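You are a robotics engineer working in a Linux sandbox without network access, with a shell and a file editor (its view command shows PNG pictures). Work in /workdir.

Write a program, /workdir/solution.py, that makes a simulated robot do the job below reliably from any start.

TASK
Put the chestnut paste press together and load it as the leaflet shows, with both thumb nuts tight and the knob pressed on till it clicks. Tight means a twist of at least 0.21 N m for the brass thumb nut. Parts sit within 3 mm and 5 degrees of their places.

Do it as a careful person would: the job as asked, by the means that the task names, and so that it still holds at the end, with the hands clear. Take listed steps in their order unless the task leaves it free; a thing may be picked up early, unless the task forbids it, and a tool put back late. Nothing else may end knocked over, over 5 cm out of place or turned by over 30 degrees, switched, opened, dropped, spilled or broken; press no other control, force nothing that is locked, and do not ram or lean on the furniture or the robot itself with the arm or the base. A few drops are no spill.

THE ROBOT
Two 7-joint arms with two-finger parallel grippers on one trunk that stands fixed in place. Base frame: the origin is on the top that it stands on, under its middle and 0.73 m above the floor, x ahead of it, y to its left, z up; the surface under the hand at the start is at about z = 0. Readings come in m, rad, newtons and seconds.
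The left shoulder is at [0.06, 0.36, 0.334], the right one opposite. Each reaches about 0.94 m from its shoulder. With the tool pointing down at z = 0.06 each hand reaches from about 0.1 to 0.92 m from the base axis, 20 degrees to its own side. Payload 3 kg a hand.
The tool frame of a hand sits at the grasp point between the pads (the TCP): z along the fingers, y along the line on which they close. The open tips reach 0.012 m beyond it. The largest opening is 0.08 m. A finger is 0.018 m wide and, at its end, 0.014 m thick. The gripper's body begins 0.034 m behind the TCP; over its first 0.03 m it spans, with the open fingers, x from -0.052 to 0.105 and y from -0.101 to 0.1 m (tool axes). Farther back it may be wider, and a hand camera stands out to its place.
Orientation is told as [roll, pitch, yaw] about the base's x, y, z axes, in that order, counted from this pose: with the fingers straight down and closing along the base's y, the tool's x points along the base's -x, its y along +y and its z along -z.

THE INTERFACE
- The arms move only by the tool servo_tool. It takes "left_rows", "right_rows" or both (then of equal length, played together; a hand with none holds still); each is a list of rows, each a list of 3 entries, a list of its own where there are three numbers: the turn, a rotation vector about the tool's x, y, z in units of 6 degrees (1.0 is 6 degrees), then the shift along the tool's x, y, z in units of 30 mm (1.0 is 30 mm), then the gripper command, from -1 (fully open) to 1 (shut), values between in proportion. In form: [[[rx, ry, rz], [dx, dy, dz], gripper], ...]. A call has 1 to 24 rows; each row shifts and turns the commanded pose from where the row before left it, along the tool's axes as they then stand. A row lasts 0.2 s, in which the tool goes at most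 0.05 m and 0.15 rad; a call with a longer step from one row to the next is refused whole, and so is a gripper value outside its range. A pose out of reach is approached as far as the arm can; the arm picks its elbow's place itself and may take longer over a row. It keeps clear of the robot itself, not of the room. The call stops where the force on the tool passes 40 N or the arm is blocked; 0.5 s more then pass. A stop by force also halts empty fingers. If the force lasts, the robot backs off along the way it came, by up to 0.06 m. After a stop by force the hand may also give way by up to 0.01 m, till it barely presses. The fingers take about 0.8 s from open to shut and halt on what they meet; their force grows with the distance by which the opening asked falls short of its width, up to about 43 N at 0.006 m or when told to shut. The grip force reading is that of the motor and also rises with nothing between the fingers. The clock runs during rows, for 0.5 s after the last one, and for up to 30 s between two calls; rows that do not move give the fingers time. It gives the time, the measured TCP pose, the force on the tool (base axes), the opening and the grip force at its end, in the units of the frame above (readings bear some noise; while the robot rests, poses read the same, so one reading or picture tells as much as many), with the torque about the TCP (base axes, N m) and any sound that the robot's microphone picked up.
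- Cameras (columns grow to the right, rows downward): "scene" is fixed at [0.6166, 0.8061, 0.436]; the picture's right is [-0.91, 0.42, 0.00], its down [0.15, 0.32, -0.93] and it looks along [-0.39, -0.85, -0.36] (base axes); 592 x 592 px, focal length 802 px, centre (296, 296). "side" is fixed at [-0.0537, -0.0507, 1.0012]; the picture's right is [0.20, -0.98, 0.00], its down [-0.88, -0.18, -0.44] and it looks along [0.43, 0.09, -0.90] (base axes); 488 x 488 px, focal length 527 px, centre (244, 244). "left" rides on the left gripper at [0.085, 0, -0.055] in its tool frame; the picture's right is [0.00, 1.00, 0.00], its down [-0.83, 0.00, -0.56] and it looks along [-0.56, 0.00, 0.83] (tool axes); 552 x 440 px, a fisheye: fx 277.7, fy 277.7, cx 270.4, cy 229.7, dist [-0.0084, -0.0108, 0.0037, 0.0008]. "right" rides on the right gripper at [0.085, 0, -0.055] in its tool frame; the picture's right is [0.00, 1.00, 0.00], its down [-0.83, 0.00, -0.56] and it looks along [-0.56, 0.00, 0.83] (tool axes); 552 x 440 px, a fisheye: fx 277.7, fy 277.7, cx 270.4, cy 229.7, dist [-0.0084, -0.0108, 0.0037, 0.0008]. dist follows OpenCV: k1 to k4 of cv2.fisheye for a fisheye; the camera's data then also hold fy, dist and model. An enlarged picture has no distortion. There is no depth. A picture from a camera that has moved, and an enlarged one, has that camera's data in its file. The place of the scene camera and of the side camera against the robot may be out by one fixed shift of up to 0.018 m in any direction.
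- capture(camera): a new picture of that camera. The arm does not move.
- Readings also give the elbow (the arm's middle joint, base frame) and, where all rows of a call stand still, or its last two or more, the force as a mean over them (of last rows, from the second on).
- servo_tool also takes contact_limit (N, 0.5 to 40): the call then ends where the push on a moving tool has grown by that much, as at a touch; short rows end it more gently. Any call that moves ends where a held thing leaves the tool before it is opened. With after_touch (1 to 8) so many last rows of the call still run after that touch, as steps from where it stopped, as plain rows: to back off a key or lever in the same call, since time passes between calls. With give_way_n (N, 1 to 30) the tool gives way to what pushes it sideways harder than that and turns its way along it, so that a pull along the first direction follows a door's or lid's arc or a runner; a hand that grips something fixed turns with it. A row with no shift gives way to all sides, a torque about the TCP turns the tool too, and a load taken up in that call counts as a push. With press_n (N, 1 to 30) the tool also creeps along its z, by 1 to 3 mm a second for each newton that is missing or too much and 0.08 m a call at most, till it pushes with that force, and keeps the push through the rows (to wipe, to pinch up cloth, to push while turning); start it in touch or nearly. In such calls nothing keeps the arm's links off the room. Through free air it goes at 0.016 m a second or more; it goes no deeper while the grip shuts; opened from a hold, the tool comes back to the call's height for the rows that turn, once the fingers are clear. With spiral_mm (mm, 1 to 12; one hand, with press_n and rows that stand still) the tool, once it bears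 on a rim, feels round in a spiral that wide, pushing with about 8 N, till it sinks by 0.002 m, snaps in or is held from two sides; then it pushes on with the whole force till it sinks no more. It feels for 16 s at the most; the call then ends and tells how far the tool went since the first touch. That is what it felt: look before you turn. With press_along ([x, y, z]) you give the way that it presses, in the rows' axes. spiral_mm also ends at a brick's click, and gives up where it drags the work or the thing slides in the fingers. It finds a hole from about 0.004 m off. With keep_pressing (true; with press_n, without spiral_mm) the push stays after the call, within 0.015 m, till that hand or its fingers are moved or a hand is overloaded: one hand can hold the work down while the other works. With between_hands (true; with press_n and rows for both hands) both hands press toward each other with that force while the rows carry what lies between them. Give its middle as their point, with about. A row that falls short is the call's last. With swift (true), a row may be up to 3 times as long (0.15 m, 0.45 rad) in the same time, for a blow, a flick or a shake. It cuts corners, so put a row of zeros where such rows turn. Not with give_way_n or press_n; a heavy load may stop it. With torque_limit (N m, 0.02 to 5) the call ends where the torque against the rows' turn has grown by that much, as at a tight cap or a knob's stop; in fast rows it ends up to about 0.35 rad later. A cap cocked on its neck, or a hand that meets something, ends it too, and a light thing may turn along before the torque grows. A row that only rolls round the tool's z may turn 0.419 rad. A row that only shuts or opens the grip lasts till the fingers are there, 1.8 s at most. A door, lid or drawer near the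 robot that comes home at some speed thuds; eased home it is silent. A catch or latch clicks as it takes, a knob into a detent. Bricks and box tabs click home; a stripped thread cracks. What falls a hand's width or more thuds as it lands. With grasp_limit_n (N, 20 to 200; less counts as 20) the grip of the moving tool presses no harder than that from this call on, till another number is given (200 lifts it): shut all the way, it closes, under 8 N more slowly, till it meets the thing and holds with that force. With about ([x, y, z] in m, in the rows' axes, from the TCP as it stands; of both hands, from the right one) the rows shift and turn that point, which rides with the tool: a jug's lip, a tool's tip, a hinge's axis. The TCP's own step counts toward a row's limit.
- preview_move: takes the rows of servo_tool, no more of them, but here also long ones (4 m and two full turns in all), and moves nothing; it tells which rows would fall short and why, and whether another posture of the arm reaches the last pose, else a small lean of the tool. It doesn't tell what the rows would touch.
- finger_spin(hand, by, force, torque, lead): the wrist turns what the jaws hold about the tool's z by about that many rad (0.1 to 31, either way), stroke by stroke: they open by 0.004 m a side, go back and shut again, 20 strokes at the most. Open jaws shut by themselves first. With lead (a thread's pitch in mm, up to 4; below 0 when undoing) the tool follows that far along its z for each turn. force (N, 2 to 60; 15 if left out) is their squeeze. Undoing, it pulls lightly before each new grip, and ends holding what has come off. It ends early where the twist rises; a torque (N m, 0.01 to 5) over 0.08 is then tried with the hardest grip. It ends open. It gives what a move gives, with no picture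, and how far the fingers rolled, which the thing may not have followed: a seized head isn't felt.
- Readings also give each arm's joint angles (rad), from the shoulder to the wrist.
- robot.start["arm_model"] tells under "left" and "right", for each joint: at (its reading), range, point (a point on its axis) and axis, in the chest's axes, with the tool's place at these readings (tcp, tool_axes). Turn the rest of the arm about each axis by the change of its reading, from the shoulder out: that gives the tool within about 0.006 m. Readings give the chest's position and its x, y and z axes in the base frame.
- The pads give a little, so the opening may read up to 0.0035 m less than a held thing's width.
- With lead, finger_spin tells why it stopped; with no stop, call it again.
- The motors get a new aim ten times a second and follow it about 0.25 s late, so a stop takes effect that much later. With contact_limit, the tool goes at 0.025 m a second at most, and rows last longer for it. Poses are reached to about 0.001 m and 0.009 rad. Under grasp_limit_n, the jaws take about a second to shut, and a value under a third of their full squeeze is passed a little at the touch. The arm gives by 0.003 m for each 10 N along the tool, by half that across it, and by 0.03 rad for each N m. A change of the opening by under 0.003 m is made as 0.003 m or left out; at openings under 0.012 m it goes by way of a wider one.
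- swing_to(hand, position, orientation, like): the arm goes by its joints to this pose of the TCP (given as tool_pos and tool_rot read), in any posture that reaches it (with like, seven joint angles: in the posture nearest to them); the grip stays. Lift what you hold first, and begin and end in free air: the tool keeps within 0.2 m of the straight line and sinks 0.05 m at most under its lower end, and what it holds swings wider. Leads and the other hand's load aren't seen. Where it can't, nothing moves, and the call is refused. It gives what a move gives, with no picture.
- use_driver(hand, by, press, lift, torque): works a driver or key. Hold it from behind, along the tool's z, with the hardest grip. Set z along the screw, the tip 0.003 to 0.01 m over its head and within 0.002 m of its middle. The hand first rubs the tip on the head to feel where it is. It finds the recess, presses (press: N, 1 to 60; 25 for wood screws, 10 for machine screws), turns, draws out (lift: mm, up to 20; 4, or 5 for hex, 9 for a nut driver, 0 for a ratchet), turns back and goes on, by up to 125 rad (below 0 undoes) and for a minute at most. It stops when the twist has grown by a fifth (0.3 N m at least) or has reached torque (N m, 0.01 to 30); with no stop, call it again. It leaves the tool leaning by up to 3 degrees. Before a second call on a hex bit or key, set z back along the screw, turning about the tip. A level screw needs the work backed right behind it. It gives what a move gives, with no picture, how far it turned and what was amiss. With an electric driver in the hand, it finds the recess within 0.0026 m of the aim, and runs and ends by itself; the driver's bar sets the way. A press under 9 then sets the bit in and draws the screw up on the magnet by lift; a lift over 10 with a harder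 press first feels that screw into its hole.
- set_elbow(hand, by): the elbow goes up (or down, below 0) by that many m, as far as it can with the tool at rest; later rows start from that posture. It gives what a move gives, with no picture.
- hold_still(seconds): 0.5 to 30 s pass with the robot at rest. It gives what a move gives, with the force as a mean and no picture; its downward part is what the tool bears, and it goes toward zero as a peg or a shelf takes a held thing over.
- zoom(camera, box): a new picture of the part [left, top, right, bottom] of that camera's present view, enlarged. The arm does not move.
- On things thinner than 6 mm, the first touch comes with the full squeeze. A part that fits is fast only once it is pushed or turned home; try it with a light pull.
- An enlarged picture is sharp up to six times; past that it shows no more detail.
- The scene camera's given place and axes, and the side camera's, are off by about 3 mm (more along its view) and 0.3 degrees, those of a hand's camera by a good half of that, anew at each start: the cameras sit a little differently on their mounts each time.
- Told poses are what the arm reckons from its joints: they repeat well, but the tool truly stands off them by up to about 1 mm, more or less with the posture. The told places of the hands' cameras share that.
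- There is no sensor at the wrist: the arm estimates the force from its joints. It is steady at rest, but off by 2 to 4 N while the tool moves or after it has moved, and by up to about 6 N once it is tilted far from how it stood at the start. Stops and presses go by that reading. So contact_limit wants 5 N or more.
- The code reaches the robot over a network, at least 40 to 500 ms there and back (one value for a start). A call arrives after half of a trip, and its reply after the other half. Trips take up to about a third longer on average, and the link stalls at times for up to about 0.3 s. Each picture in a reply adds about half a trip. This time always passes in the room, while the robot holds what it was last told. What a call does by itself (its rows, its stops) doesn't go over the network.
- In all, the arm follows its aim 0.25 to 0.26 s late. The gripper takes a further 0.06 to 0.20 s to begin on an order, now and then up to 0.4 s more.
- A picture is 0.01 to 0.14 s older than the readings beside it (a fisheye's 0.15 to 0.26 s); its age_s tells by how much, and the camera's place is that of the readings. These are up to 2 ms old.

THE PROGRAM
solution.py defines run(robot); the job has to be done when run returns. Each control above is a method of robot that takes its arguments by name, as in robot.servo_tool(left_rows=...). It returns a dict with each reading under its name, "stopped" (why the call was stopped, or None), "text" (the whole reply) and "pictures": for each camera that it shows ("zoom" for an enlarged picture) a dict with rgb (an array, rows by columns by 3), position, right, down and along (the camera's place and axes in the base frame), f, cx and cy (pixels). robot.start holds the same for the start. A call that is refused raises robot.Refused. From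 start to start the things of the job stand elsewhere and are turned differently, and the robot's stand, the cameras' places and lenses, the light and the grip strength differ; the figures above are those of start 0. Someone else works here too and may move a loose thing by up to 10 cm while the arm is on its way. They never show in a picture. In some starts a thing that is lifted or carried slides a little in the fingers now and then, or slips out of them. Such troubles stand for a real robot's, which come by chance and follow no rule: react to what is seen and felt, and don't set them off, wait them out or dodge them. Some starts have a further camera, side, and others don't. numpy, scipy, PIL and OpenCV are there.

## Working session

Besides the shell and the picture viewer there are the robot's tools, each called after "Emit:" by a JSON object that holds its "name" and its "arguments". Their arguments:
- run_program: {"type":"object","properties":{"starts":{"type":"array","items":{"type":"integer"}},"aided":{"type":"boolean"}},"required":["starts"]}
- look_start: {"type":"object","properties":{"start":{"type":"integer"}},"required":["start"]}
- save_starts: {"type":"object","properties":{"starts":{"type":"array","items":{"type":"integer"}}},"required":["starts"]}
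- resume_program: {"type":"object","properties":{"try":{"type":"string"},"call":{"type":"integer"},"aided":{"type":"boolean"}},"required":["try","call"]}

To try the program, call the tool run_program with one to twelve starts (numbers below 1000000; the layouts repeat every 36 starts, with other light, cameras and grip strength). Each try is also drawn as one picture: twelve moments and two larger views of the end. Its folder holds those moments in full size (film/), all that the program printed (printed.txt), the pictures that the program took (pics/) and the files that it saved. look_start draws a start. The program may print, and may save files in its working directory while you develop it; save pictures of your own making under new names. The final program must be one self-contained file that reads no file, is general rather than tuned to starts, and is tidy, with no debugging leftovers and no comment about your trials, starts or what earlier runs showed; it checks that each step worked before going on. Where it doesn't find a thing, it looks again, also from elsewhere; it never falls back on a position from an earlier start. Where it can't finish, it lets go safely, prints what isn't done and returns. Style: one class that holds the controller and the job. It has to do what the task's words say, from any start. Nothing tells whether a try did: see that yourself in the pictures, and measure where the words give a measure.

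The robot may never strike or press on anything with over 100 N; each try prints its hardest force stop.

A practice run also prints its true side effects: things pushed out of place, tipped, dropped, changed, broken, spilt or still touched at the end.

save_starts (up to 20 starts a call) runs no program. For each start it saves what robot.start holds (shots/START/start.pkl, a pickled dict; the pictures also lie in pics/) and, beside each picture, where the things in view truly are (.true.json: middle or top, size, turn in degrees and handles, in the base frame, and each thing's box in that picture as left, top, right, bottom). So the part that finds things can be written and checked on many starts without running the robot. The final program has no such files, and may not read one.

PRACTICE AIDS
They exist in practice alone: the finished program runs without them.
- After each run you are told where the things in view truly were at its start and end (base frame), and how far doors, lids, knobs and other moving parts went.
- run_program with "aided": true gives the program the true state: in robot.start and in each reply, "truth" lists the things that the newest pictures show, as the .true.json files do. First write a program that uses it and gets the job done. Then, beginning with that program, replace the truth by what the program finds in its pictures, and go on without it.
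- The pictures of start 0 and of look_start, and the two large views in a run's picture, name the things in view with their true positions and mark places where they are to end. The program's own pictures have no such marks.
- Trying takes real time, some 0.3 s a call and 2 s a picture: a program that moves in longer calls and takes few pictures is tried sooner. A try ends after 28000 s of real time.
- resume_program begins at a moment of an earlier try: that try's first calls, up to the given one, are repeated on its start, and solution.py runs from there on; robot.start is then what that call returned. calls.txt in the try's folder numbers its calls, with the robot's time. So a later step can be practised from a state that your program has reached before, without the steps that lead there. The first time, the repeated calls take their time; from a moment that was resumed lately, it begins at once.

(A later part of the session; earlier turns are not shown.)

```bash
cd /workdir && wc -l src/* && sed -n 1,330p src/h_job.py
```

```text
   97 src/a_geom.py
  119 src/b_kin.py
  176 src/c_parts.py
  101 src/d_room.py
  248 src/e_vision.py
  212 src/f_find.py
  156 src/g_plan.py
  858 src/h_job.py
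 1967 total


# ----------------------------------------------------------------------------------------------
# The job
# ----------------------------------------------------------------------------------------------

# Where each hand camera looks at the table from (x, y, yaw), first and when that isn't enough.
STATIONS = [{"left": [(360, 520, 0), (450, 180, 0), (220, 140, 0)],
             "right": [(360, -480, 0), (450, -180, 0), (220, -140, 0)]},
            {"left": [(260, 680, -40), (470, 380, -60), (380, 60, -30)],
             "right": [(260, -640, 40), (470, -380, 60), (380, -60, 30)]}]
SEARCH_ORDER = ["shelf", "bar", "ring", "die", "paste", "bush", "nut", "knob", "piston", "sleeve", "cup", "barrel"]
GRIP_LIMITS = {"cup": 20, "ring": 20, "barrel": 20, "nut": 33}
SEAT_SUPPORTS = {"ring": 0.55, "barrel": 0.27, "piston": 0.42}
DRAG_OPENING = 48
OVER_PISTON = 182
THREAD_LEAD = 1.25 / (2 * np.pi)
THREAD_RUN = 9.7
TIGHT = 0.24
NUDGES = [[(0, 0, 0)], [(0, 0, 0), *circle(1.3, count=4)], [(0, 0, 0), *circle(2.2, count=6)]]
ATTEMPTS = 9
STILL = np.zeros((2, 3))


class Job:
    """Drives the robot through the leaflet. A move that goes wrong raises RuntimeError."""

    def __init__(self, robot):
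        self.robot = robot
        self.readings = robot.start
        self.asked = {hand: self.opening(hand) for hand in SIDES}
        self.fisheyes = {hand: lens_of(robot.start["pictures"][hand]) for hand in SIDES}
        self.told_mounts = {hand: inverse(self.pose(hand)) @ told_eye(robot.start["pictures"][hand])
                            for hand in SIDES}
        self.mounts = {}
        self.room = Record(heights=np.float32(2000) * (CELLS[..., 0] > UNSEEN_FROM), brink=UNSEEN_FROM,
                           holders=np.zeros(MAP_SIZE, bool))
        self.loose = []
        self.press = []
        self.to_do = list(LEAFLET)
        self.hand = "left"
        self.load = None
        self.clicked = False
        self.lost = True
        self.own_ground = np.ones(MAP_SIZE, bool)
        self.fallen = set()
        self.doubts = []
        self.way = None
        self.shunned = []
        self.unseen = None

    # Readings and plain moves of the working hand

    def pose(self, hand=None):
        hand = hand or self.hand
        axes = Rotation.from_euler("xyz", self.readings[hand + "_tool_rot"]).as_matrix() @ FINGERS_DOWN
        return frame(1000 * np.array(self.readings[hand + "_tool_pos"]), axes)

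    def opening(self, hand=None):
        return 1000 * self.readings[(hand or self.hand) + "_opening"]

    def bearing(self):
        """The upward force on the tool."""
        return self.readings[self.hand + "_contact_force"][2]

    def joints(self, hand=None):
        return np.array(self.readings[(hand or self.hand) + "_joint angles"])

    def command(self, name, **arguments):
        """Tells whether the call ended early: as the grip slackened, or at a touch or a twist that
        it was asked to feel for."""
        self.readings = getattr(self.robot, name)(**arguments)
        self.clicked |= "snap" in str(self.readings.get("heard"))
        stopped = self.readings["stopped"]
        if self.load and self.opening() < self.load.opening - 3:
            self.lose_load()
        if stopped and "asked" not in stopped and not self.slackened():
            raise RuntimeError(stopped)
        return bool(stopped)

    def slackened(self):
        return "left the tool" in str(self.readings["stopped"])

    def lose_load(self):
        self.fallen.add(self.load.part.kind)
        self.load = self.way = None
        raise RuntimeError("it has slipped out of the fingers")

    def grip_force(self):
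        return np.mean([self.robot.hold_still(seconds=0.5)[self.hand + "_gripper_force"] for _ in range(3)])

    def check_load(self):
        if self.load and self.grip_force() < 0.3:
            self.lose_load()

    def written(self, rows):
        """Rows, each a turn and a shift in the tool's axes, as the robot takes them."""
        grip = float(np.clip(1 - self.asked[self.hand] / 40, -1, 1))
        return {self.hand + "_rows": [[(np.array(turn) / (6 * DEG)).tolist(), (np.array(shift) / 30).tolist(), grip]
                                      for turn, shift in rows]}

    def play(self, rows, **options):
        return any(self.command("servo_tool", **self.written(rows[first:first + 24]), **options)
                   for first in range(0, len(rows), 24))

    def rows_to(self, goal, pace):
        start = self.pose()
        turn, way = turn_between(start, goal), goal[:3, 3] - start[:3, 3]
        count = int(max(norm(way) / pace, norm(turn) / 0.12)) + 1
        return [(turn / count, way @ start[:3, :3] @ turned(turn * row / count) / count) for row in range(count)]

    def glide(self, goal, pace, settle=False, **options):
        """Moves the tool straight to a pose, by pace a row."""
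        touched = self.play(self.rows_to(goal, pace) + [STILL] * 2 * settle, **options)
        if self.slackened():
            self.check_load()
            return self.glide(goal, pace, settle, **options)
        if not touched and norm(self.pose()[:3, 3] - goal[:3, 3]) > 6 + pace / 2:
            raise RuntimeError("the arm fell short of its aim")
        return touched

    def lift(self, height, pace, **options):
        return self.glide(raised(self.pose(), height), pace, **options)

    def grip(self, opening, **options):
        self.asked[self.hand] = min(opening, 80)
        self.play([STILL], **options)

    def skin(self):
        """Points on the hand and its load, in the tool's frame."""
        load = [bounds(Record(kind=self.load.part.kind, pose=inverse(self.load.grasp)), 0)] if self.load else []
        return np.vstack([hand_skin(self.opening())[::2], *load])

    def maps(self, hand, angle=None, without=None):
        """What one hand has to keep clear of, with the other arm waiting at an angle."""
        heights = self.room.heights.copy()
        stamp_idle_arm(heights, OTHER[hand], angle or self.joints(OTHER[hand])[0])
        for part in self.loose + self.press:
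            if part is not without:
                stamp_part(heights, part.kind, part.pose)
        return maps_of(heights, self.room.brink)

    def swing(self, goal):
        """Swings to a posture; tells whether there was a clear way."""
        chain = route(self.maps(self.hand), self.hand, self.joints(), goal, self.skin())
        for joints in chain:
            self.swing_straight(self.joints(), joints)
        return bool(chain)

    def swing_straight(self, start, goal):
        """Swings from one posture to another. Close to itself the robot only lets the tool glide."""
        pose = forward(self.hand, goal)
        if stray(self.hand, start, goal) < 140:
            try:
                angles = Rotation.from_matrix(pose[:3, :3] @ FINGERS_DOWN).as_euler("xyz")
                while self.command("swing_to", hand=self.hand, position=(pose[:3, 3] / 1000).tolist(),
                                   orientation=angles.tolist(), like=goal.tolist()):
                    self.check_load()
                return
            except self.robot.Refused:
                if abs(goal - start).max() < 0.3:
                    self.glide(pose, 25)
                    return
        self.swing_straight(start, (start + goal) / 2)
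        self.swing_straight((start + goal) / 2, goal)

    def rise(self):
        """Takes the hand and its load up, slowly at first, until they clear everything."""
        points = apply(self.pose(), self.skin())
        height, rows = TALLEST - FINGER_TIP - points[:, 2].min(), []
        for way, pace in (((0, 0, min(height, 32)), 8), (way_out(self.room.brink, points), 8),
                          ((0, 0, max(height - 32, 0)), 30)):
            count = int(np.ceil(norm(way) / pace))
            rows += [((0, 0, 0), way @ self.pose()[:3, :3] / max(count, 1))] * count
        if height > 2 and self.play(rows):
            self.check_load()
            self.rise()

    def use(self, hand, angle=PARKED[0]):
        """Makes one hand the working one; the other arm goes to wait at an angle."""
        self.hand, waiting = OTHER[hand], np.r_[angle, PARKED[1:]]
        if abs((self.joints() - waiting) / (1, 3, 3, 3, 3, 3, 3)).max() > 0.15 and not self.swing(waiting):
            raise RuntimeError("the other arm can't get out of the way")
        self.hand = hand

    # Looking

    def view(self, picture):
        view = view_of(picture, told_eye(picture) @ inverse(self.told_mounts[self.hand]), self.mounts[self.hand])
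        mask_hand(view, self.opening())
        return view

    def zoom(self, middle, half):
        """An enlarged picture of a part of the hand camera's view."""
        middle = np.clip(middle, half, self.fisheyes[self.hand].size - half)
        box = np.r_[middle - half, middle + half].astype(float)
        return self.robot.zoom(camera=self.hand, box=box.tolist())["pictures"]["zoom"]

    def look_at(self, points):
        eye = self.pose() @ self.mounts[self.hand]
        pixels = through(self.fisheyes[self.hand], apply(inverse(eye), points))
        low, high = pixels.min(0), pixels.max(0)
        return self.view(self.zoom((low + high) / 2, np.clip(max(high - low) / 2, 48, 170)))

    def set_camera_right(self):
        told = self.told_mounts[self.hand]
        picture = self.zoom(self.fisheyes[self.hand].centre + (0, 105), np.array([160, 65]))
        self.mounts[self.hand] = shifted(told, -mount_error(view_of(picture, told_eye(picture) @ inverse(told), told)))

    def survey(self):
        """Maps the table and finds the base and the parts that are still to be fitted."""
        wide, close = [], []
        for stations in STATIONS:
            for hand in sorted(SIDES, key=lambda hand: hand != self.hand):
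                self.use(hand)
                self.grip(80)
                for x, y, yaw in stations[hand]:
                    axes = tool_axes(yaw * DEG, 22 * DEG)
                    tool = frame((x, y, 450) - axes @ self.told_mounts[hand][:3, 3], axes)
                    if not self.swing(easiest_posture(hand, tool)[0]):
                        raise RuntimeError("there is no clear way for the arm")
                    self.play([STILL])
                    if hand not in self.mounts:
                        self.set_camera_right()
                    wide.append(self.view(self.robot.capture(camera=hand)["pictures"][hand]))
                    close.append(self.view(self.zoom(self.fisheyes[hand].centre - (0, 60), 150)))
            self.room = room_of(wide, self.room.holders)
            for view in close:
                mask_leaflets(view, self.room)
            sure = self.find_press(close) and self.find_parts(close)
            if sure:
                break
        if not self.press:
            raise RuntimeError("the base is not to be seen")
        for part in self.press[:1] + self.loose:
            take_out(self.room, part)
        if sure and self.own_ground.all():
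            self.own_ground = grown(self.room.bare, 4) | np.any([footprint(part, 80) for part in self.loose], 0)
        self.lost = False

    def choose(self, views, kind, allowed):
        """The likeliest part of a kind on the allowed cells; None if nothing is like it."""
        looks, found = LOOKS[kind], []
        for rests in ([(z, 0) for z in looks.rests], [(0, lean) for lean in looks.leans]):
            for part in find(views, kind, allowed, rests):
                if any(doubt.kind == kind and sighted(doubt.view, part, (), 0.5) is None for doubt in self.doubts):
                    part.likeness *= 0.6
                found.append(part)
            best = max(found, key=lambda part: part.likeness, default=None)
            if best and best.likeness > 0.75 * looks.usual and kind not in self.fallen:
                break
        return best if best and best.likeness > 0.45 * looks.usual else None

    def find_press(self, views):
        """Finds the base, with whatever is fitted to it; tells whether its place is known."""
        covered, best = cv2.blur(self.room.bare.astype(np.float32), (41, 41)) < 0.8, 0.3
        for base in self.press[:1] + find(views, "base", self.room.within & covered, [(0, 0)]):
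            press = moved_press(self.press or [base], base.pose)
            fit(views, [group(press, (3, 3, 2, 0, 0, 3))], reaches=(2, 1.5, 1, 1))
            score = likeness(views, press[0], press)
            if score > best:
                self.press, best = moved_press(press, levelled(press[0].pose)), score
        return bool(self.press)

    def find_parts(self, views):
        """Tells whether all parts were found beyond doubt."""
        self.loose = []
        for kind in sorted((step.kind for step in self.to_do), key=SEARCH_ORDER.index):
            allowed = self.room.within & self.own_ground
            for other in self.press[:1] + self.loose:
                allowed &= ~footprint(other, 0.7 * (SHAPES[kind].slab or (0, SHAPES[kind].radius))[1])
            part = self.choose(views, kind, allowed)
            if part:
                part.pose = settled(part)
                self.loose.append(part)
        return sum(part.likeness > 0.65 * LOOKS[part.kind].usual for part in self.loose) == len(self.to_do)

    def sight_part(self, part):
        """Measures where a loose part stands, from close by."""
        others = [other for other in self.loose + self.press if other is not part]
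        view = self.look_at(bounds(part, 10))
        pose = sighted(view, part, others, 0.5 * 0.85 ** len(self.doubts))
        if pose is None:
            self.doubts.append(Record(kind=part.kind, view=view))
            raise RuntimeError(f"the {part.kind} is not where it was")
        part.pose = pose

    def sight_load(self, view, others):
        """Measures how the load sits in the fingers."""
        load = self.load
        squeeze = view.tool @ np.diag([1, load.opening / load.step.width if load.part.kind == "paste" else 1, 1, 1])
        kept = Record(kind=load.part.kind, pose=squeeze @ inverse(load.grasp))
        shift = best_shift(view, [kept], lattice((12, 0, 12), 0.6) @ view.tool[:3, :3].T, others)
        slid = Record(kind=kept.kind, pose=shifted(kept.pose, shift))
        for body in (kept, slid):
            fit([view], [group([body], (1.5, 0.7, 1.5, 0.7, 2, 0.7 if SHAPES[body.kind].slab else 0))], others)
            body.support = support(view, [body], others)
        seen = slid if slid.support > 1.1 * kept.support else kept
        if seen.support < 0.2:
            self.check_load()
            raise RuntimeError(f"the {seen.kind} does not sit right in the fingers")
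        held = inverse(squeeze) @ seen.pose
        load.grasp = inverse(frame(held[:3, 3], Rotation.from_matrix(held[:3, :3]).as_matrix()))
        return seen

    def sight_press(self, points, reach):
        """Measures where the press and the load are, in one picture of some points."""
        held = Record(kind=self.load.part.kind, pose=self.pose() @ inverse(self.load.grasp))
        view = self.look_at(np.vstack([points, bounds(held, 5)]))
        held = self.sight_load(view, self.press)
        seen = press_in(view, self.press, reach, [held])
        if support(view, seen, [held]) < 0.2:
            raise RuntimeError("the press is not where it was")
        self.press = seen

    def sight_seat(self, step):
        """The part that sits in a step's seat or is caught just above it; None if none is seen."""
        part = seated(step, self.press[0].pose)
        view = self.look_at(bounds(part, 20))
        *self.press, home = press_in(view, self.press + [part], 3)
        shift = best_shift(view, [home], lattice((3, 3, 12), 0.7) + (0, 0, 13), self.press)
        caught = Record(kind=step.kind, pose=shifted(home.pose, shift))
        fit([view], [group([caught], (1, 1, 1.5, 2, 2, 0.5 if SHAPES[step.kind].slab else 0))], self.press)
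        for part in (home, caught):
            part.support = support(view, [part], self.press)
        least = SEAT_SUPPORTS.get(step.kind, 0.33)
        if caught.support > max(1.2 * home.support + 0.03, least + 0.08):
            return caught
        return home if home.support > least else None
```

```bash
cd /workdir && sed -n 330,760p src/h_job.py
```

```text
    # Planning

    def seat_of(self, step, gate=-1):
        """Where a step's part sits when it is in line with one of its gates."""
        kind, height = step.gates[gate]
        guide = next((part for part in self.press if part.kind == kind), self.press[0]).pose
        x, y, _ = apply(guide, (step.at, 0, height - guide[2, 3]))
        return upright((x, y, step.seat), yaw_of(self.press[0].pose))

    def blame(self, way):
        """What a descent costs more because ones like it have led to trouble."""
        return sum(weight * (1 if norm(turn_between(bad.tool, way.tool)) < 0.5 else 0.2) for bad, weight in self.shunned
                   if bad.hand == way.hand and norm(bad.tool[:3, 3] - way.tool[:3, 3]) < 30)

    def best_descent(self, maps, hand, step, stances, grasp, gap, screw=False):
        """The cheapest descent that brings a grasp, with a gap to open by, to one of a part's stances."""
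        skin, found = hand_skin(step.width + gap), []
        for stance in stances if fits_hand(step.kind, grasp) else []:
            way = descent_to(maps, hand, stance @ grasp, skin, TALLEST + step.tip)
            if way:
                way.stances, way.stance, way.grasp = stances, stance, grasp
                way.cost += self.blame(way)
                found.append(way)
        if screw:
            found = sorted(found, key=lambda way: way.cost)[:8]
            for way in found:
                way.cost += 8 / (np.ptp(free_roll(maps, hand, way.low, skin)) + 0.01) - 1.6
        return min(found, key=lambda way: way.cost, default=None)

    def free_places(self, part, reserved=False):
        taken = ~self.room.bare | reserved
        for other in self.loose + self.press:
            if other is not part:
                taken |= footprint(other, 4)
        return free_places(part.kind, taken)

    def plan(self, step, part, reserved=False):
        """How to take a part and where to bring it: to the press, or else to a place on the table
        from which it can get there. Given reserved cells, it is only to be taken off them."""
        if lean_of(part.pose) > FALLEN:
            return self.plan_turn(step, part, reserved)
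        maps = lru_cache(None)(lambda hand, angle: self.maps(hand, angle, part))
        stops = [part.pose, raised(self.seat_of(step), step.short)]

        @lru_cache(None)
        def descent(stop, hand, angle, spot, tilt):
            return self.best_descent(maps(hand, angle), hand, step, alike(step.kind, stops[stop]),
                                     grasp_of(step, spot, tilt), 8 if stop == 1 else 12,
                                     stop == 1 and step.kind == "nut")

        def leg(start, end):
            best = Record(cost=np.inf)
            tilts = TILTS[:1] if end == 1 and step.kind == "nut" else TILTS
            for tilt, hand, spot in product(tilts, SIDES, step.spots):
                angle = waiting_angle(OTHER[hand], [stops[stop] for stop in (start, end) if stop < 2])
                cost = tilt_cost(tilt, end == 1) + 0.6 * (hand != self.hand)
                ways = {}
                for stop in sorted((start, end)):
                    ways[stop] = cost < best.cost - 0.6 and descent(stop, hand, angle, spot, tilt)
                    cost += ways[stop].cost if ways[stop] else np.inf
                if cost < best.cost:
                    best = Record(cost=cost, part=part, step=step, angle=angle, pick=ways[start], put=ways[end],
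                                  final=end == 1)
            return best

        aside = np.any(reserved)
        best = Record(cost=np.inf) if aside else leg(0, 1)
        if best.cost > 12:
            for place in self.free_places(part, reserved)[:90 if SHAPES[part.kind].slab else 12]:
                stops.append(place)
                first = leg(0, len(stops) - 1)
                if first.cost + RELAY_COST < best.cost:
                    first.cost += RELAY_COST + (0 if aside else leg(len(stops) - 1, 1).cost)
                    best = min(best, first, key=lambda plan: plan.cost)
        return best

    def plan_turn(self, step, part, reserved):
        """How to take a fallen part and put it down turned towards upright, or else at a better place."""
        kind, lean, best = part.kind, lean_of(part.pose), Record(cost=np.inf)
        if lean > UPSIDE_DOWN:
            step = leaflet_step(kind, step.seat, step.gates, *HEAD_GRIPS[kind][::-1])
        places = [place[:3, 3] for place in self.free_places(part, reserved)[:40:8]]
        for hand in SIDES:
            angle = waiting_angle(OTHER[hand], [part.pose])
            maps = self.maps(hand, angle, part)
            for side, tilt, turn in TURNS:
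                grasp = grasp_of(step, (2.5 * side * (lean < UPSIDE_DOWN), 0), tilt * DEG + side * lean)
                pick = self.best_descent(maps, hand, step, alike(kind, part.pose), grasp, 12)
                if not pick or pick.cost + 20 * (not turn) > best.cost:
                    continue
                rests = [resting(kind, -side * max(lean - turn * DEG, 0), yaw * DEG) for yaw in range(0, 360, 30)]
                drop = max(4 - apply(rests[0] @ grasp, hand_skin(80))[:, 2].min(), 0)
                stances = [shifted(rest, place + (0, 0, drop)) for place in places for rest in rests]
                put = self.best_descent(maps, hand, step, stances, grasp, 8)
                cost = pick.cost + put.cost + drop / 3 + 20 * (not turn) if put else np.inf
                if cost < best.cost:
                    best = Record(cost=cost, part=part, step=step, angle=angle, pick=pick, put=put, final=False)
        return best

    def imagined(self, base, gone):
        """The job as it would stand with the base in another pose and some loose parts gone."""
        job = copy(self)
        job.press = moved_press(self.press, base)
        job.loose = [part for part in self.loose if all(part is not other for other in gone)]
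        return job

    def clearings(self, part):
        """Ways to make room around a part by putting its neighbours aside."""
        near = sorted(self.loose, key=lambda other: norm(other.pose[:2, 3] - part.pose[:2, 3]))[1:4]
        return [Record(poses=[self.press[0].pose], gone=gone, reserved=footprint(part, 130), cost=2 * len(gone))
                for gone in [[other] for other in near] + [near] * (len(near) > 1)]

    def tracks(self):
        """Ways to make room by dragging the press, once the parts on its track are put aside."""
        base, options = self.press[0].pose, []
        fixed = ~self.room.bare & ~np.any([footprint(other, 20) for other in self.loose + self.press], 0)
        fixed |= (self.room.heights > 8) | (robot_heights() > 0) & ~footprint(self.press[0], 14)
        for at, way in product((-POST, POST), np.vstack([circle(length, count=16) for length in (60, 100, 140, 190)])):
            poses, track = dragged(base, at, way), np.zeros(MAP_SIZE, np.float32)
            for pose in poses:
                stamp(track, bounds(Record(kind="base", pose=pose), 6), 1)
            if crampedness(poses[-1]) < 0.8 and not (fixed & (track > 0)).any():
                gone = [other for other in self.loose if track[cell_of(bounds(other, 8))].any()]
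                options.append(Record(poses=poses, gone=gone, reserved=grown(track > 0, 50), at=at, way=way,
                                      cost=3 + norm(way) / 50 + 2 * len(gone) + 6 * crampedness(poses[-1])))
        return options

    def plan_drag(self, option):
        """How to grip a post low down, so that the hand has room all along its track."""
        post, found = upright(apply(option.poses[0], (option.at, 0, DRAG_GRIP.seat))), []
        for hand in SIDES:
            angle = waiting_angle(OTHER[hand], [post, shifted(post, option.way)])
            maps = {share: self.imagined(option.poses[round(share * (len(option.poses) - 1))], option.gone)
                    .maps(hand, angle) for share in (0, 0.33, 0.67, 1)}
            for stance, tilt in product(alike("sleeve", post), (-60, 72, 84)):
                tool, ways = stance @ grasp_of(DRAG_GRIP, (0, 0), tilt * DEG) @ frame((0, 0, 7)), []
                for share in maps:
                    ways.append(all(ways) and descent_to(maps[share], hand, shifted(tool, share * option.way),
                                                         hand_skin(DRAG_OPENING), TALLEST))
                if all(ways):
                    pull = max(0.2 - unit(option.way) @ tool[:3, 2], 0)
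                    found.append(Record(cost=max(way.cost for way in ways) + 15 * pull + self.blame(ways[0]), part=None,
                                        angle=angle, pick=ways[0], way=option.way, end=option.poses[-1]))
        return min(found, key=lambda plan: plan.cost, default=Record(cost=np.inf))

    def plan_room(self, step, part, options):
        """The next thing to do in the best of some ways to make room for a part; None if none helps."""
        steps, best, least = {step.kind: step for step in LEAFLET}, None, np.inf
        for option in sorted(options, key=lambda option: option.cost):
            if option.cost + 2 > least:
                break
            plans = [self.plan_drag(option)] if len(option.poses) > 1 else []
            later = self.imagined(option.poses[-1], option.gone).plan(step, part)
            cost = option.cost + sum(plan.cost for plan in [later, *plans]) / 5
            if cost < least:
                asides = [self.plan(steps[other.kind], other, option.reserved) for other in option.gone]
                first = min(asides or plans, key=lambda plan: plan.cost)
                if first.cost < np.inf:
                    best, least = first, cost
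        return best

    # Handling

    def before_sill(self, tool):
        return shifted(tool, way_out(self.room.brink, apply(tool, self.skin())))

    def go_down(self, tool):
        """Goes to a pose below, slowly over the last part of the way."""
        free = self.before_sill(tool)
        if self.pose()[2, 3] > tool[2, 3] + 30:
            self.glide(raised(free, 24), 30)
        if free[0, 3] < tool[0, 3] - 5:
            self.glide(free, 8)
        self.glide(tool, 8, settle=True)

    def hover(self, way):
        """Swings to the top of a descent; tells whether the robot agrees that it can go down there."""
        self.way = way
        if self.swing(way.high):
            self.play([STILL])
            rows = self.rows_to(self.before_sill(way.tool), 25)
            if "short" not in self.robot.preview_move(**self.written(rows))["text"]:
                return True
        self.shunned.append((way, 25))
        return False

    def bring(self, put):
        """Carries the load to the top of a descent, or of one like it if that one won't do."""
        load, stances = self.load, put.stances
        for _ in range(4):
            if put and self.hover(put):
                return put
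            put = self.best_descent(self.maps(self.hand), self.hand, load.step, stances, load.grasp, 8,
                                    load.step.kind == "nut")
        raise RuntimeError("the hand can't bring it down")

    def overlap(self, part, tool):
        """How far a part reaches up past the finger tips, with the tool in a pose."""
        return corners_of(part.kind, part.pose)[:, 2].max() - tool[2, 3] + FINGER_TIP

    def take(self, step, part, pick):
        part.pose = pick.stance
        self.sight_part(part)
        tool = grasp_on(part, pick.grasp)
        self.go_down(raised(tool, self.overlap(part, tool) + 25))
        self.sight_part(part)
        tool = grasp_on(part, pick.grasp)
        self.glide(raised(tool, self.overlap(part, tool) + 5), 5)
        if self.glide(tool, 3, contact_limit=8) and self.pose()[2, 3] > tool[2, 3] + 2.5:
            raise RuntimeError("the hand met something on its way down")
        if part.kind == "paste":
            self.pinch(step.width)
        else:
            self.grip(0, grasp_limit_n=GRIP_LIMITS.get(part.kind, 200))
        if not -min(7, 0.75 * step.width) < self.opening() - step.width < 2:
            raise RuntimeError("the fingers did not close on it")
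        off = inverse(part.pose @ pick.grasp) @ self.pose()
        grasp = pick.grasp @ frame(off[:3, 3] * (1, 0, 1), spin(1, turn_between(np.eye(4), off)[1]))
        self.loose = [other for other in self.loose if other is not part]
        self.load = Record(part=part, step=step, grasp=grasp, opening=self.opening(), pick=pick)
        self.doubts, self.unseen = [], None

    def pinch(self, width):
        """Holds something soft. Jaws that come from far or ask for much squeeze it too hard."""
        for opening in width - np.arange(1.6, 6):
            self.grip(width + 8, grasp_limit_n=200)
            self.grip(opening + 3.2)
            self.grip(opening)
            self.grip(self.opening() if self.opening() > opening - 3 else opening)
            if self.grip_force() > 0.6:
                return
        raise RuntimeError("the fingers did not close on it")

    def drag(self, plan):
        """Draws the press over the table by one of its posts."""
        tool, self.lost = plan.pick.tool, True
        depth = POST_TOP + 30 - tool[2, 3]
        self.go_down(raised(tool, depth))
        if self.glide(tool, 5, contact_limit=10):
            raise RuntimeError("the hand met something on its way down")
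        self.grip(0, grasp_limit_n=200)
        if self.opening() < 3:
            raise RuntimeError("the fingers did not close on the post")
        self.play(self.rows_to(shifted(self.pose(), plan.way), 4) + [STILL])
        self.press = moved_press(self.press, plan.end)
        self.grip(DRAG_OPENING)
        self.lift(depth, 5)

    def underside(self):
        return (self.pose() @ inverse(self.load.grasp))[2, 3]

    def lower_to(self, height, pace, force):
        """Lowers the load until its underside is at a height; tells whether it got there."""
        self.lift(height - self.underside(), pace, contact_limit=force)
        return self.underside() < height + 2

    def let_go(self):
        """Opens the fingers and lifts them off the part, which is returned."""
        part, step = self.load.part, self.load.step
        part.pose = self.pose() @ inverse(self.load.grasp)
        self.load = None
        self.grip(step.width + 8)
        self.lift(self.overlap(part, self.pose()) + 8, 5)
        return part

    def set_down(self, put):
        """Puts the load on the table."""
        put = self.bring(put)
        self.go_down(raised(put.stance, 40) @ self.load.grasp)
        held = Record(kind=self.load.part.kind, pose=self.pose() @ inverse(self.load.grasp))
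        self.sight_load(self.look_at(bounds(held, 12)), [])
        if not self.glide(raised(put.stance, 6) @ self.load.grasp, 5, contact_limit=10):
            self.lift(-7, 1, contact_limit=6)
        self.loose.append(self.let_go())
        self.rise()

    def held_seat(self, step, gate):
        """A step's seat, turned as the load is."""
        seat, held = self.seat_of(step, gate), self.pose() @ inverse(self.load.grasp)
        if SHAPES[step.kind].slab:
            return nearest_alike(step.kind, seat, held)
        return upright(seat[:3, 3], yaw_of(held))

    def look_over_seat(self, step):
        """Holds the load where one picture shows both it and what it has to go on or into."""
        form, seat, top = SHAPES[step.kind], self.held_seat(step, 0), step.gates[0][1]
        mouth = Record(kind=step.kind, pose=raised(seat, top - step.seat))
        if form.slab:
            maps, side = self.maps(self.hand), np.copysign(1, self.load.grasp[1, 3])
            asides = [mouth.pose @ frame((0, side * way, 20)) @ self.load.grasp for way in (-60, -40, 70, 0)]
            tool = next((tool for tool in asides if descent_to(maps, self.hand, tool, self.skin(), 0)), asides[-1])
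            points = apply(self.press[0].pose, list(product((-POST, POST), [0], (0, POST_TOP))))
        else:
            tool = raised(mouth.pose, 18 + 1.3 * form.radius) @ self.load.grasp
            points = apply(mouth.pose, np.vstack([circle(form.radius + 12), circle(form.radius + 12, -20)]))
        self.go_down(tool)
        self.sight_press(points, 3)

    def pass_gate(self, step, gate, nudges):
        """Leads the load down past one of its gates, trying each nudge in turn."""
        height = step.gates[gate][1]
        seat = self.held_seat(step, gate)
        for nudge in nudges:
            for gap in (12, 6, 3, 1.5):
                if self.underside() > height + gap + 1 or gap < 2:
                    tool = shifted(seat, np.add(nudge, (0, 0, height + gap - step.seat))) @ self.load.grasp
                    self.glide(tool, max(gap / 2, 2), contact_limit=8)
            free = self.bearing()
            if self.lower_to(max(height - 7, step.seat + max(step.short, 1)), 1.5, 8) and self.bearing() < free + 4:
                return True
            self.lift(height + 5 - self.underside(), 2)
        return False

    def insert(self, step, put):
        self.bring(put)
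        self.sight_press(bounds(self.press[0], 0), 8)
        for nudges in NUDGES:
            if clearance(self.maps(self.hand), apply(raised(self.held_seat(step, -1), step.short) @ self.load.grasp,
                                                     hand_skin(step.width + 8)[:len(HAND_SKIN)])) < 0:
                raise RuntimeError(f"the hand has no room with the {step.kind} held like this")
            self.look_over_seat(step)
            if all(self.pass_gate(step, gate, nudges) for gate in range(len(step.gates))) and self.slide_home(step):
                return
            self.lift(step.gates[0][1] + 20 - self.underside(), 5)
        raise RuntimeError(f"the {step.kind} does not go in")

    def slide_home(self, step):
        """Lowers the load the rest of the way, in line with the base as far as its guide has play."""
        off = (seated(step, self.press[0].pose).pose - self.seat_of(step))[:3, 3] * (1, 1, 0)
        if norm(off) > 0.5:
            self.glide(shifted(self.pose(), unit(off) * min(norm(off), 1.5)), 1, contact_limit=8)
        end = step.seat + step.short
        for force in (10, 13, 16):
            if self.underside() < end + 6 or self.lower_to(end + 4, 5, force):
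                return self.lower_to(end - 0.5, 1, 6) or self.underside() < end + 3
        return False

    def roll(self, angle, sink=0.0, pace=0.38, **options):
        """Turns the tool about its own axis, clockwise from above; returns whether a twist
        stopped it and how far it got."""
        count, start = int(abs(angle) / pace) + 1, self.pose()
        twisted = self.play([((0, 0, angle / count), (0, 0, sink / count))] * count, **options)
        return twisted, (turn_between(start, self.pose())[2] - angle / 2 + np.pi) % (2 * np.pi) + angle / 2 - np.pi

    def screw_down(self, step):
        """Turns the held nut down its post stroke by stroke, past the thread's length and until two
        strokes running end at a firm twist. The pads slip before the thread would suffer."""
        x, y, _ = self.seat_of(step)[:3, 3]
        top, run, firm = self.underside() + step.tip + FINGER_TIP + 2, 0, 0
        load, self.load = self.load, None
        for _ in range(60):
            stroke, pace, torque = (2, 0.1, TIGHT) if run > THREAD_RUN else (4.2, 0.38, 0.8)
            self.grip(step.width + 10)
            first, last = free_roll(self.maps(self.hand), self.hand, self.joints(), hand_skin(step.width + 10))
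            first = max(first, last - stroke)
            self.roll(first)
            axes = tool_axes(yaw_of(self.pose() @ frame(rotation=FINGERS_DOWN)))
            self.glide(frame((x, y, max(OVER_PISTON, top - run)), axes), 2)
            self.grip(0)
            if self.opening() < step.width - 5:
                raise RuntimeError("the fingers have lost the nut")
            sink = min((last - first) * THREAD_LEAD, self.pose()[2, 3] - OVER_PISTON)
            twisted, angle = self.roll(last - first, sink, pace, torque_limit=torque)
            firm = firm + 1 if twisted and angle < 0.6 and not self.slackened() else 0
            run += angle * THREAD_LEAD
            if firm > 1:
                self.load = load
                return
            if run > 1.5 * THREAD_RUN:
                break
        raise RuntimeError("the nut does not come tight")

    def press_home(self, step):
        """Pushes the knob with the shut fingers, ever deeper until it clicks. The arm's give limits
        the force, and each push is brief so as to spare the paste."""
        top = self.seat_of(step)[:3, 3] + (0, 0, SHAPES["knob"].height + step.short)
        axes = self.pose()[:3, :3]
        tool = frame(top - FINGER_TIP * axes[:, 2], axes)
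        self.glide(raised(tool, 15), 5)
        self.grip(0)
        for depth in (18, 22, 26, 29, 32, 35):
            if not self.clicked:
                self.glide(raised(tool, 3), 3, settle=True)
                self.play([((0, 0, 0), way * depth * axes[2]) for way in (-1, 1)])
        self.glide(raised(tool, 20), 5)
        self.grip(60)
        self.lift(45, 15, settle=True)
        if not self.clicked:
            raise RuntimeError("the knob does not click")

    def inspect(self, step):
        """The part in a step's seat, as the hand sees it from above; a knob is pressed home first."""
        part = self.sight_seat(step)
        if part and step.kind == "knob" and not self.clicked and part.pose[2, 3] < step.seat + 6:
            self.press_home(step)
            part = self.sight_seat(step)
        self.rise()
        return part

    def accept(self, step, part):
        """Adds a part to the press if it is in its place, else to the loose ones; tells which."""
        off = (part.pose - seated(step, self.press[0].pose).pose)[:3, 3]
        if norm(off[:2]) > 4 or off[2] > (3.5 if step.short else 4.5) or lean_of(part.pose) > 6 * DEG:
            self.loose.append(part)
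            return False
        self.press = moved_press(self.press + [part], levelled(self.press[0].pose))
        self.doubts, self.unseen = [], None
        return True

    def search_seat(self, step):
        """Looks for a missing part in its seat."""
        seat = self.seat_of(step)
        ways = [self.best_descent(self.maps(hand), hand, step, alike(step.kind, raised(seat, 60)),
                                  grasp_of(step, step.spots[0], 0), 30) for hand in SIDES]
        way = min((way for way in ways if way), key=lambda way: way.cost, default=None)
        if way:
            self.use(way.hand)
            self.grip(step.width + 30)
            if self.hover(way):
                self.go_down(way.tool)
                return self.inspect(step)
        return None

    def carry_out(self, step):
        """Takes a step's part one leg further; tells whether it is in its place then."""
        parts = [part for part in self.loose if part.kind == step.kind]
        missing = len(parts) < sum(other.kind == step.kind for other in self.to_do)
        if missing or self.unseen:
            part = self.search_seat(step) or (self.unseen if missing or self.doubts else None)
            if part and step.kind == "nut":
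```

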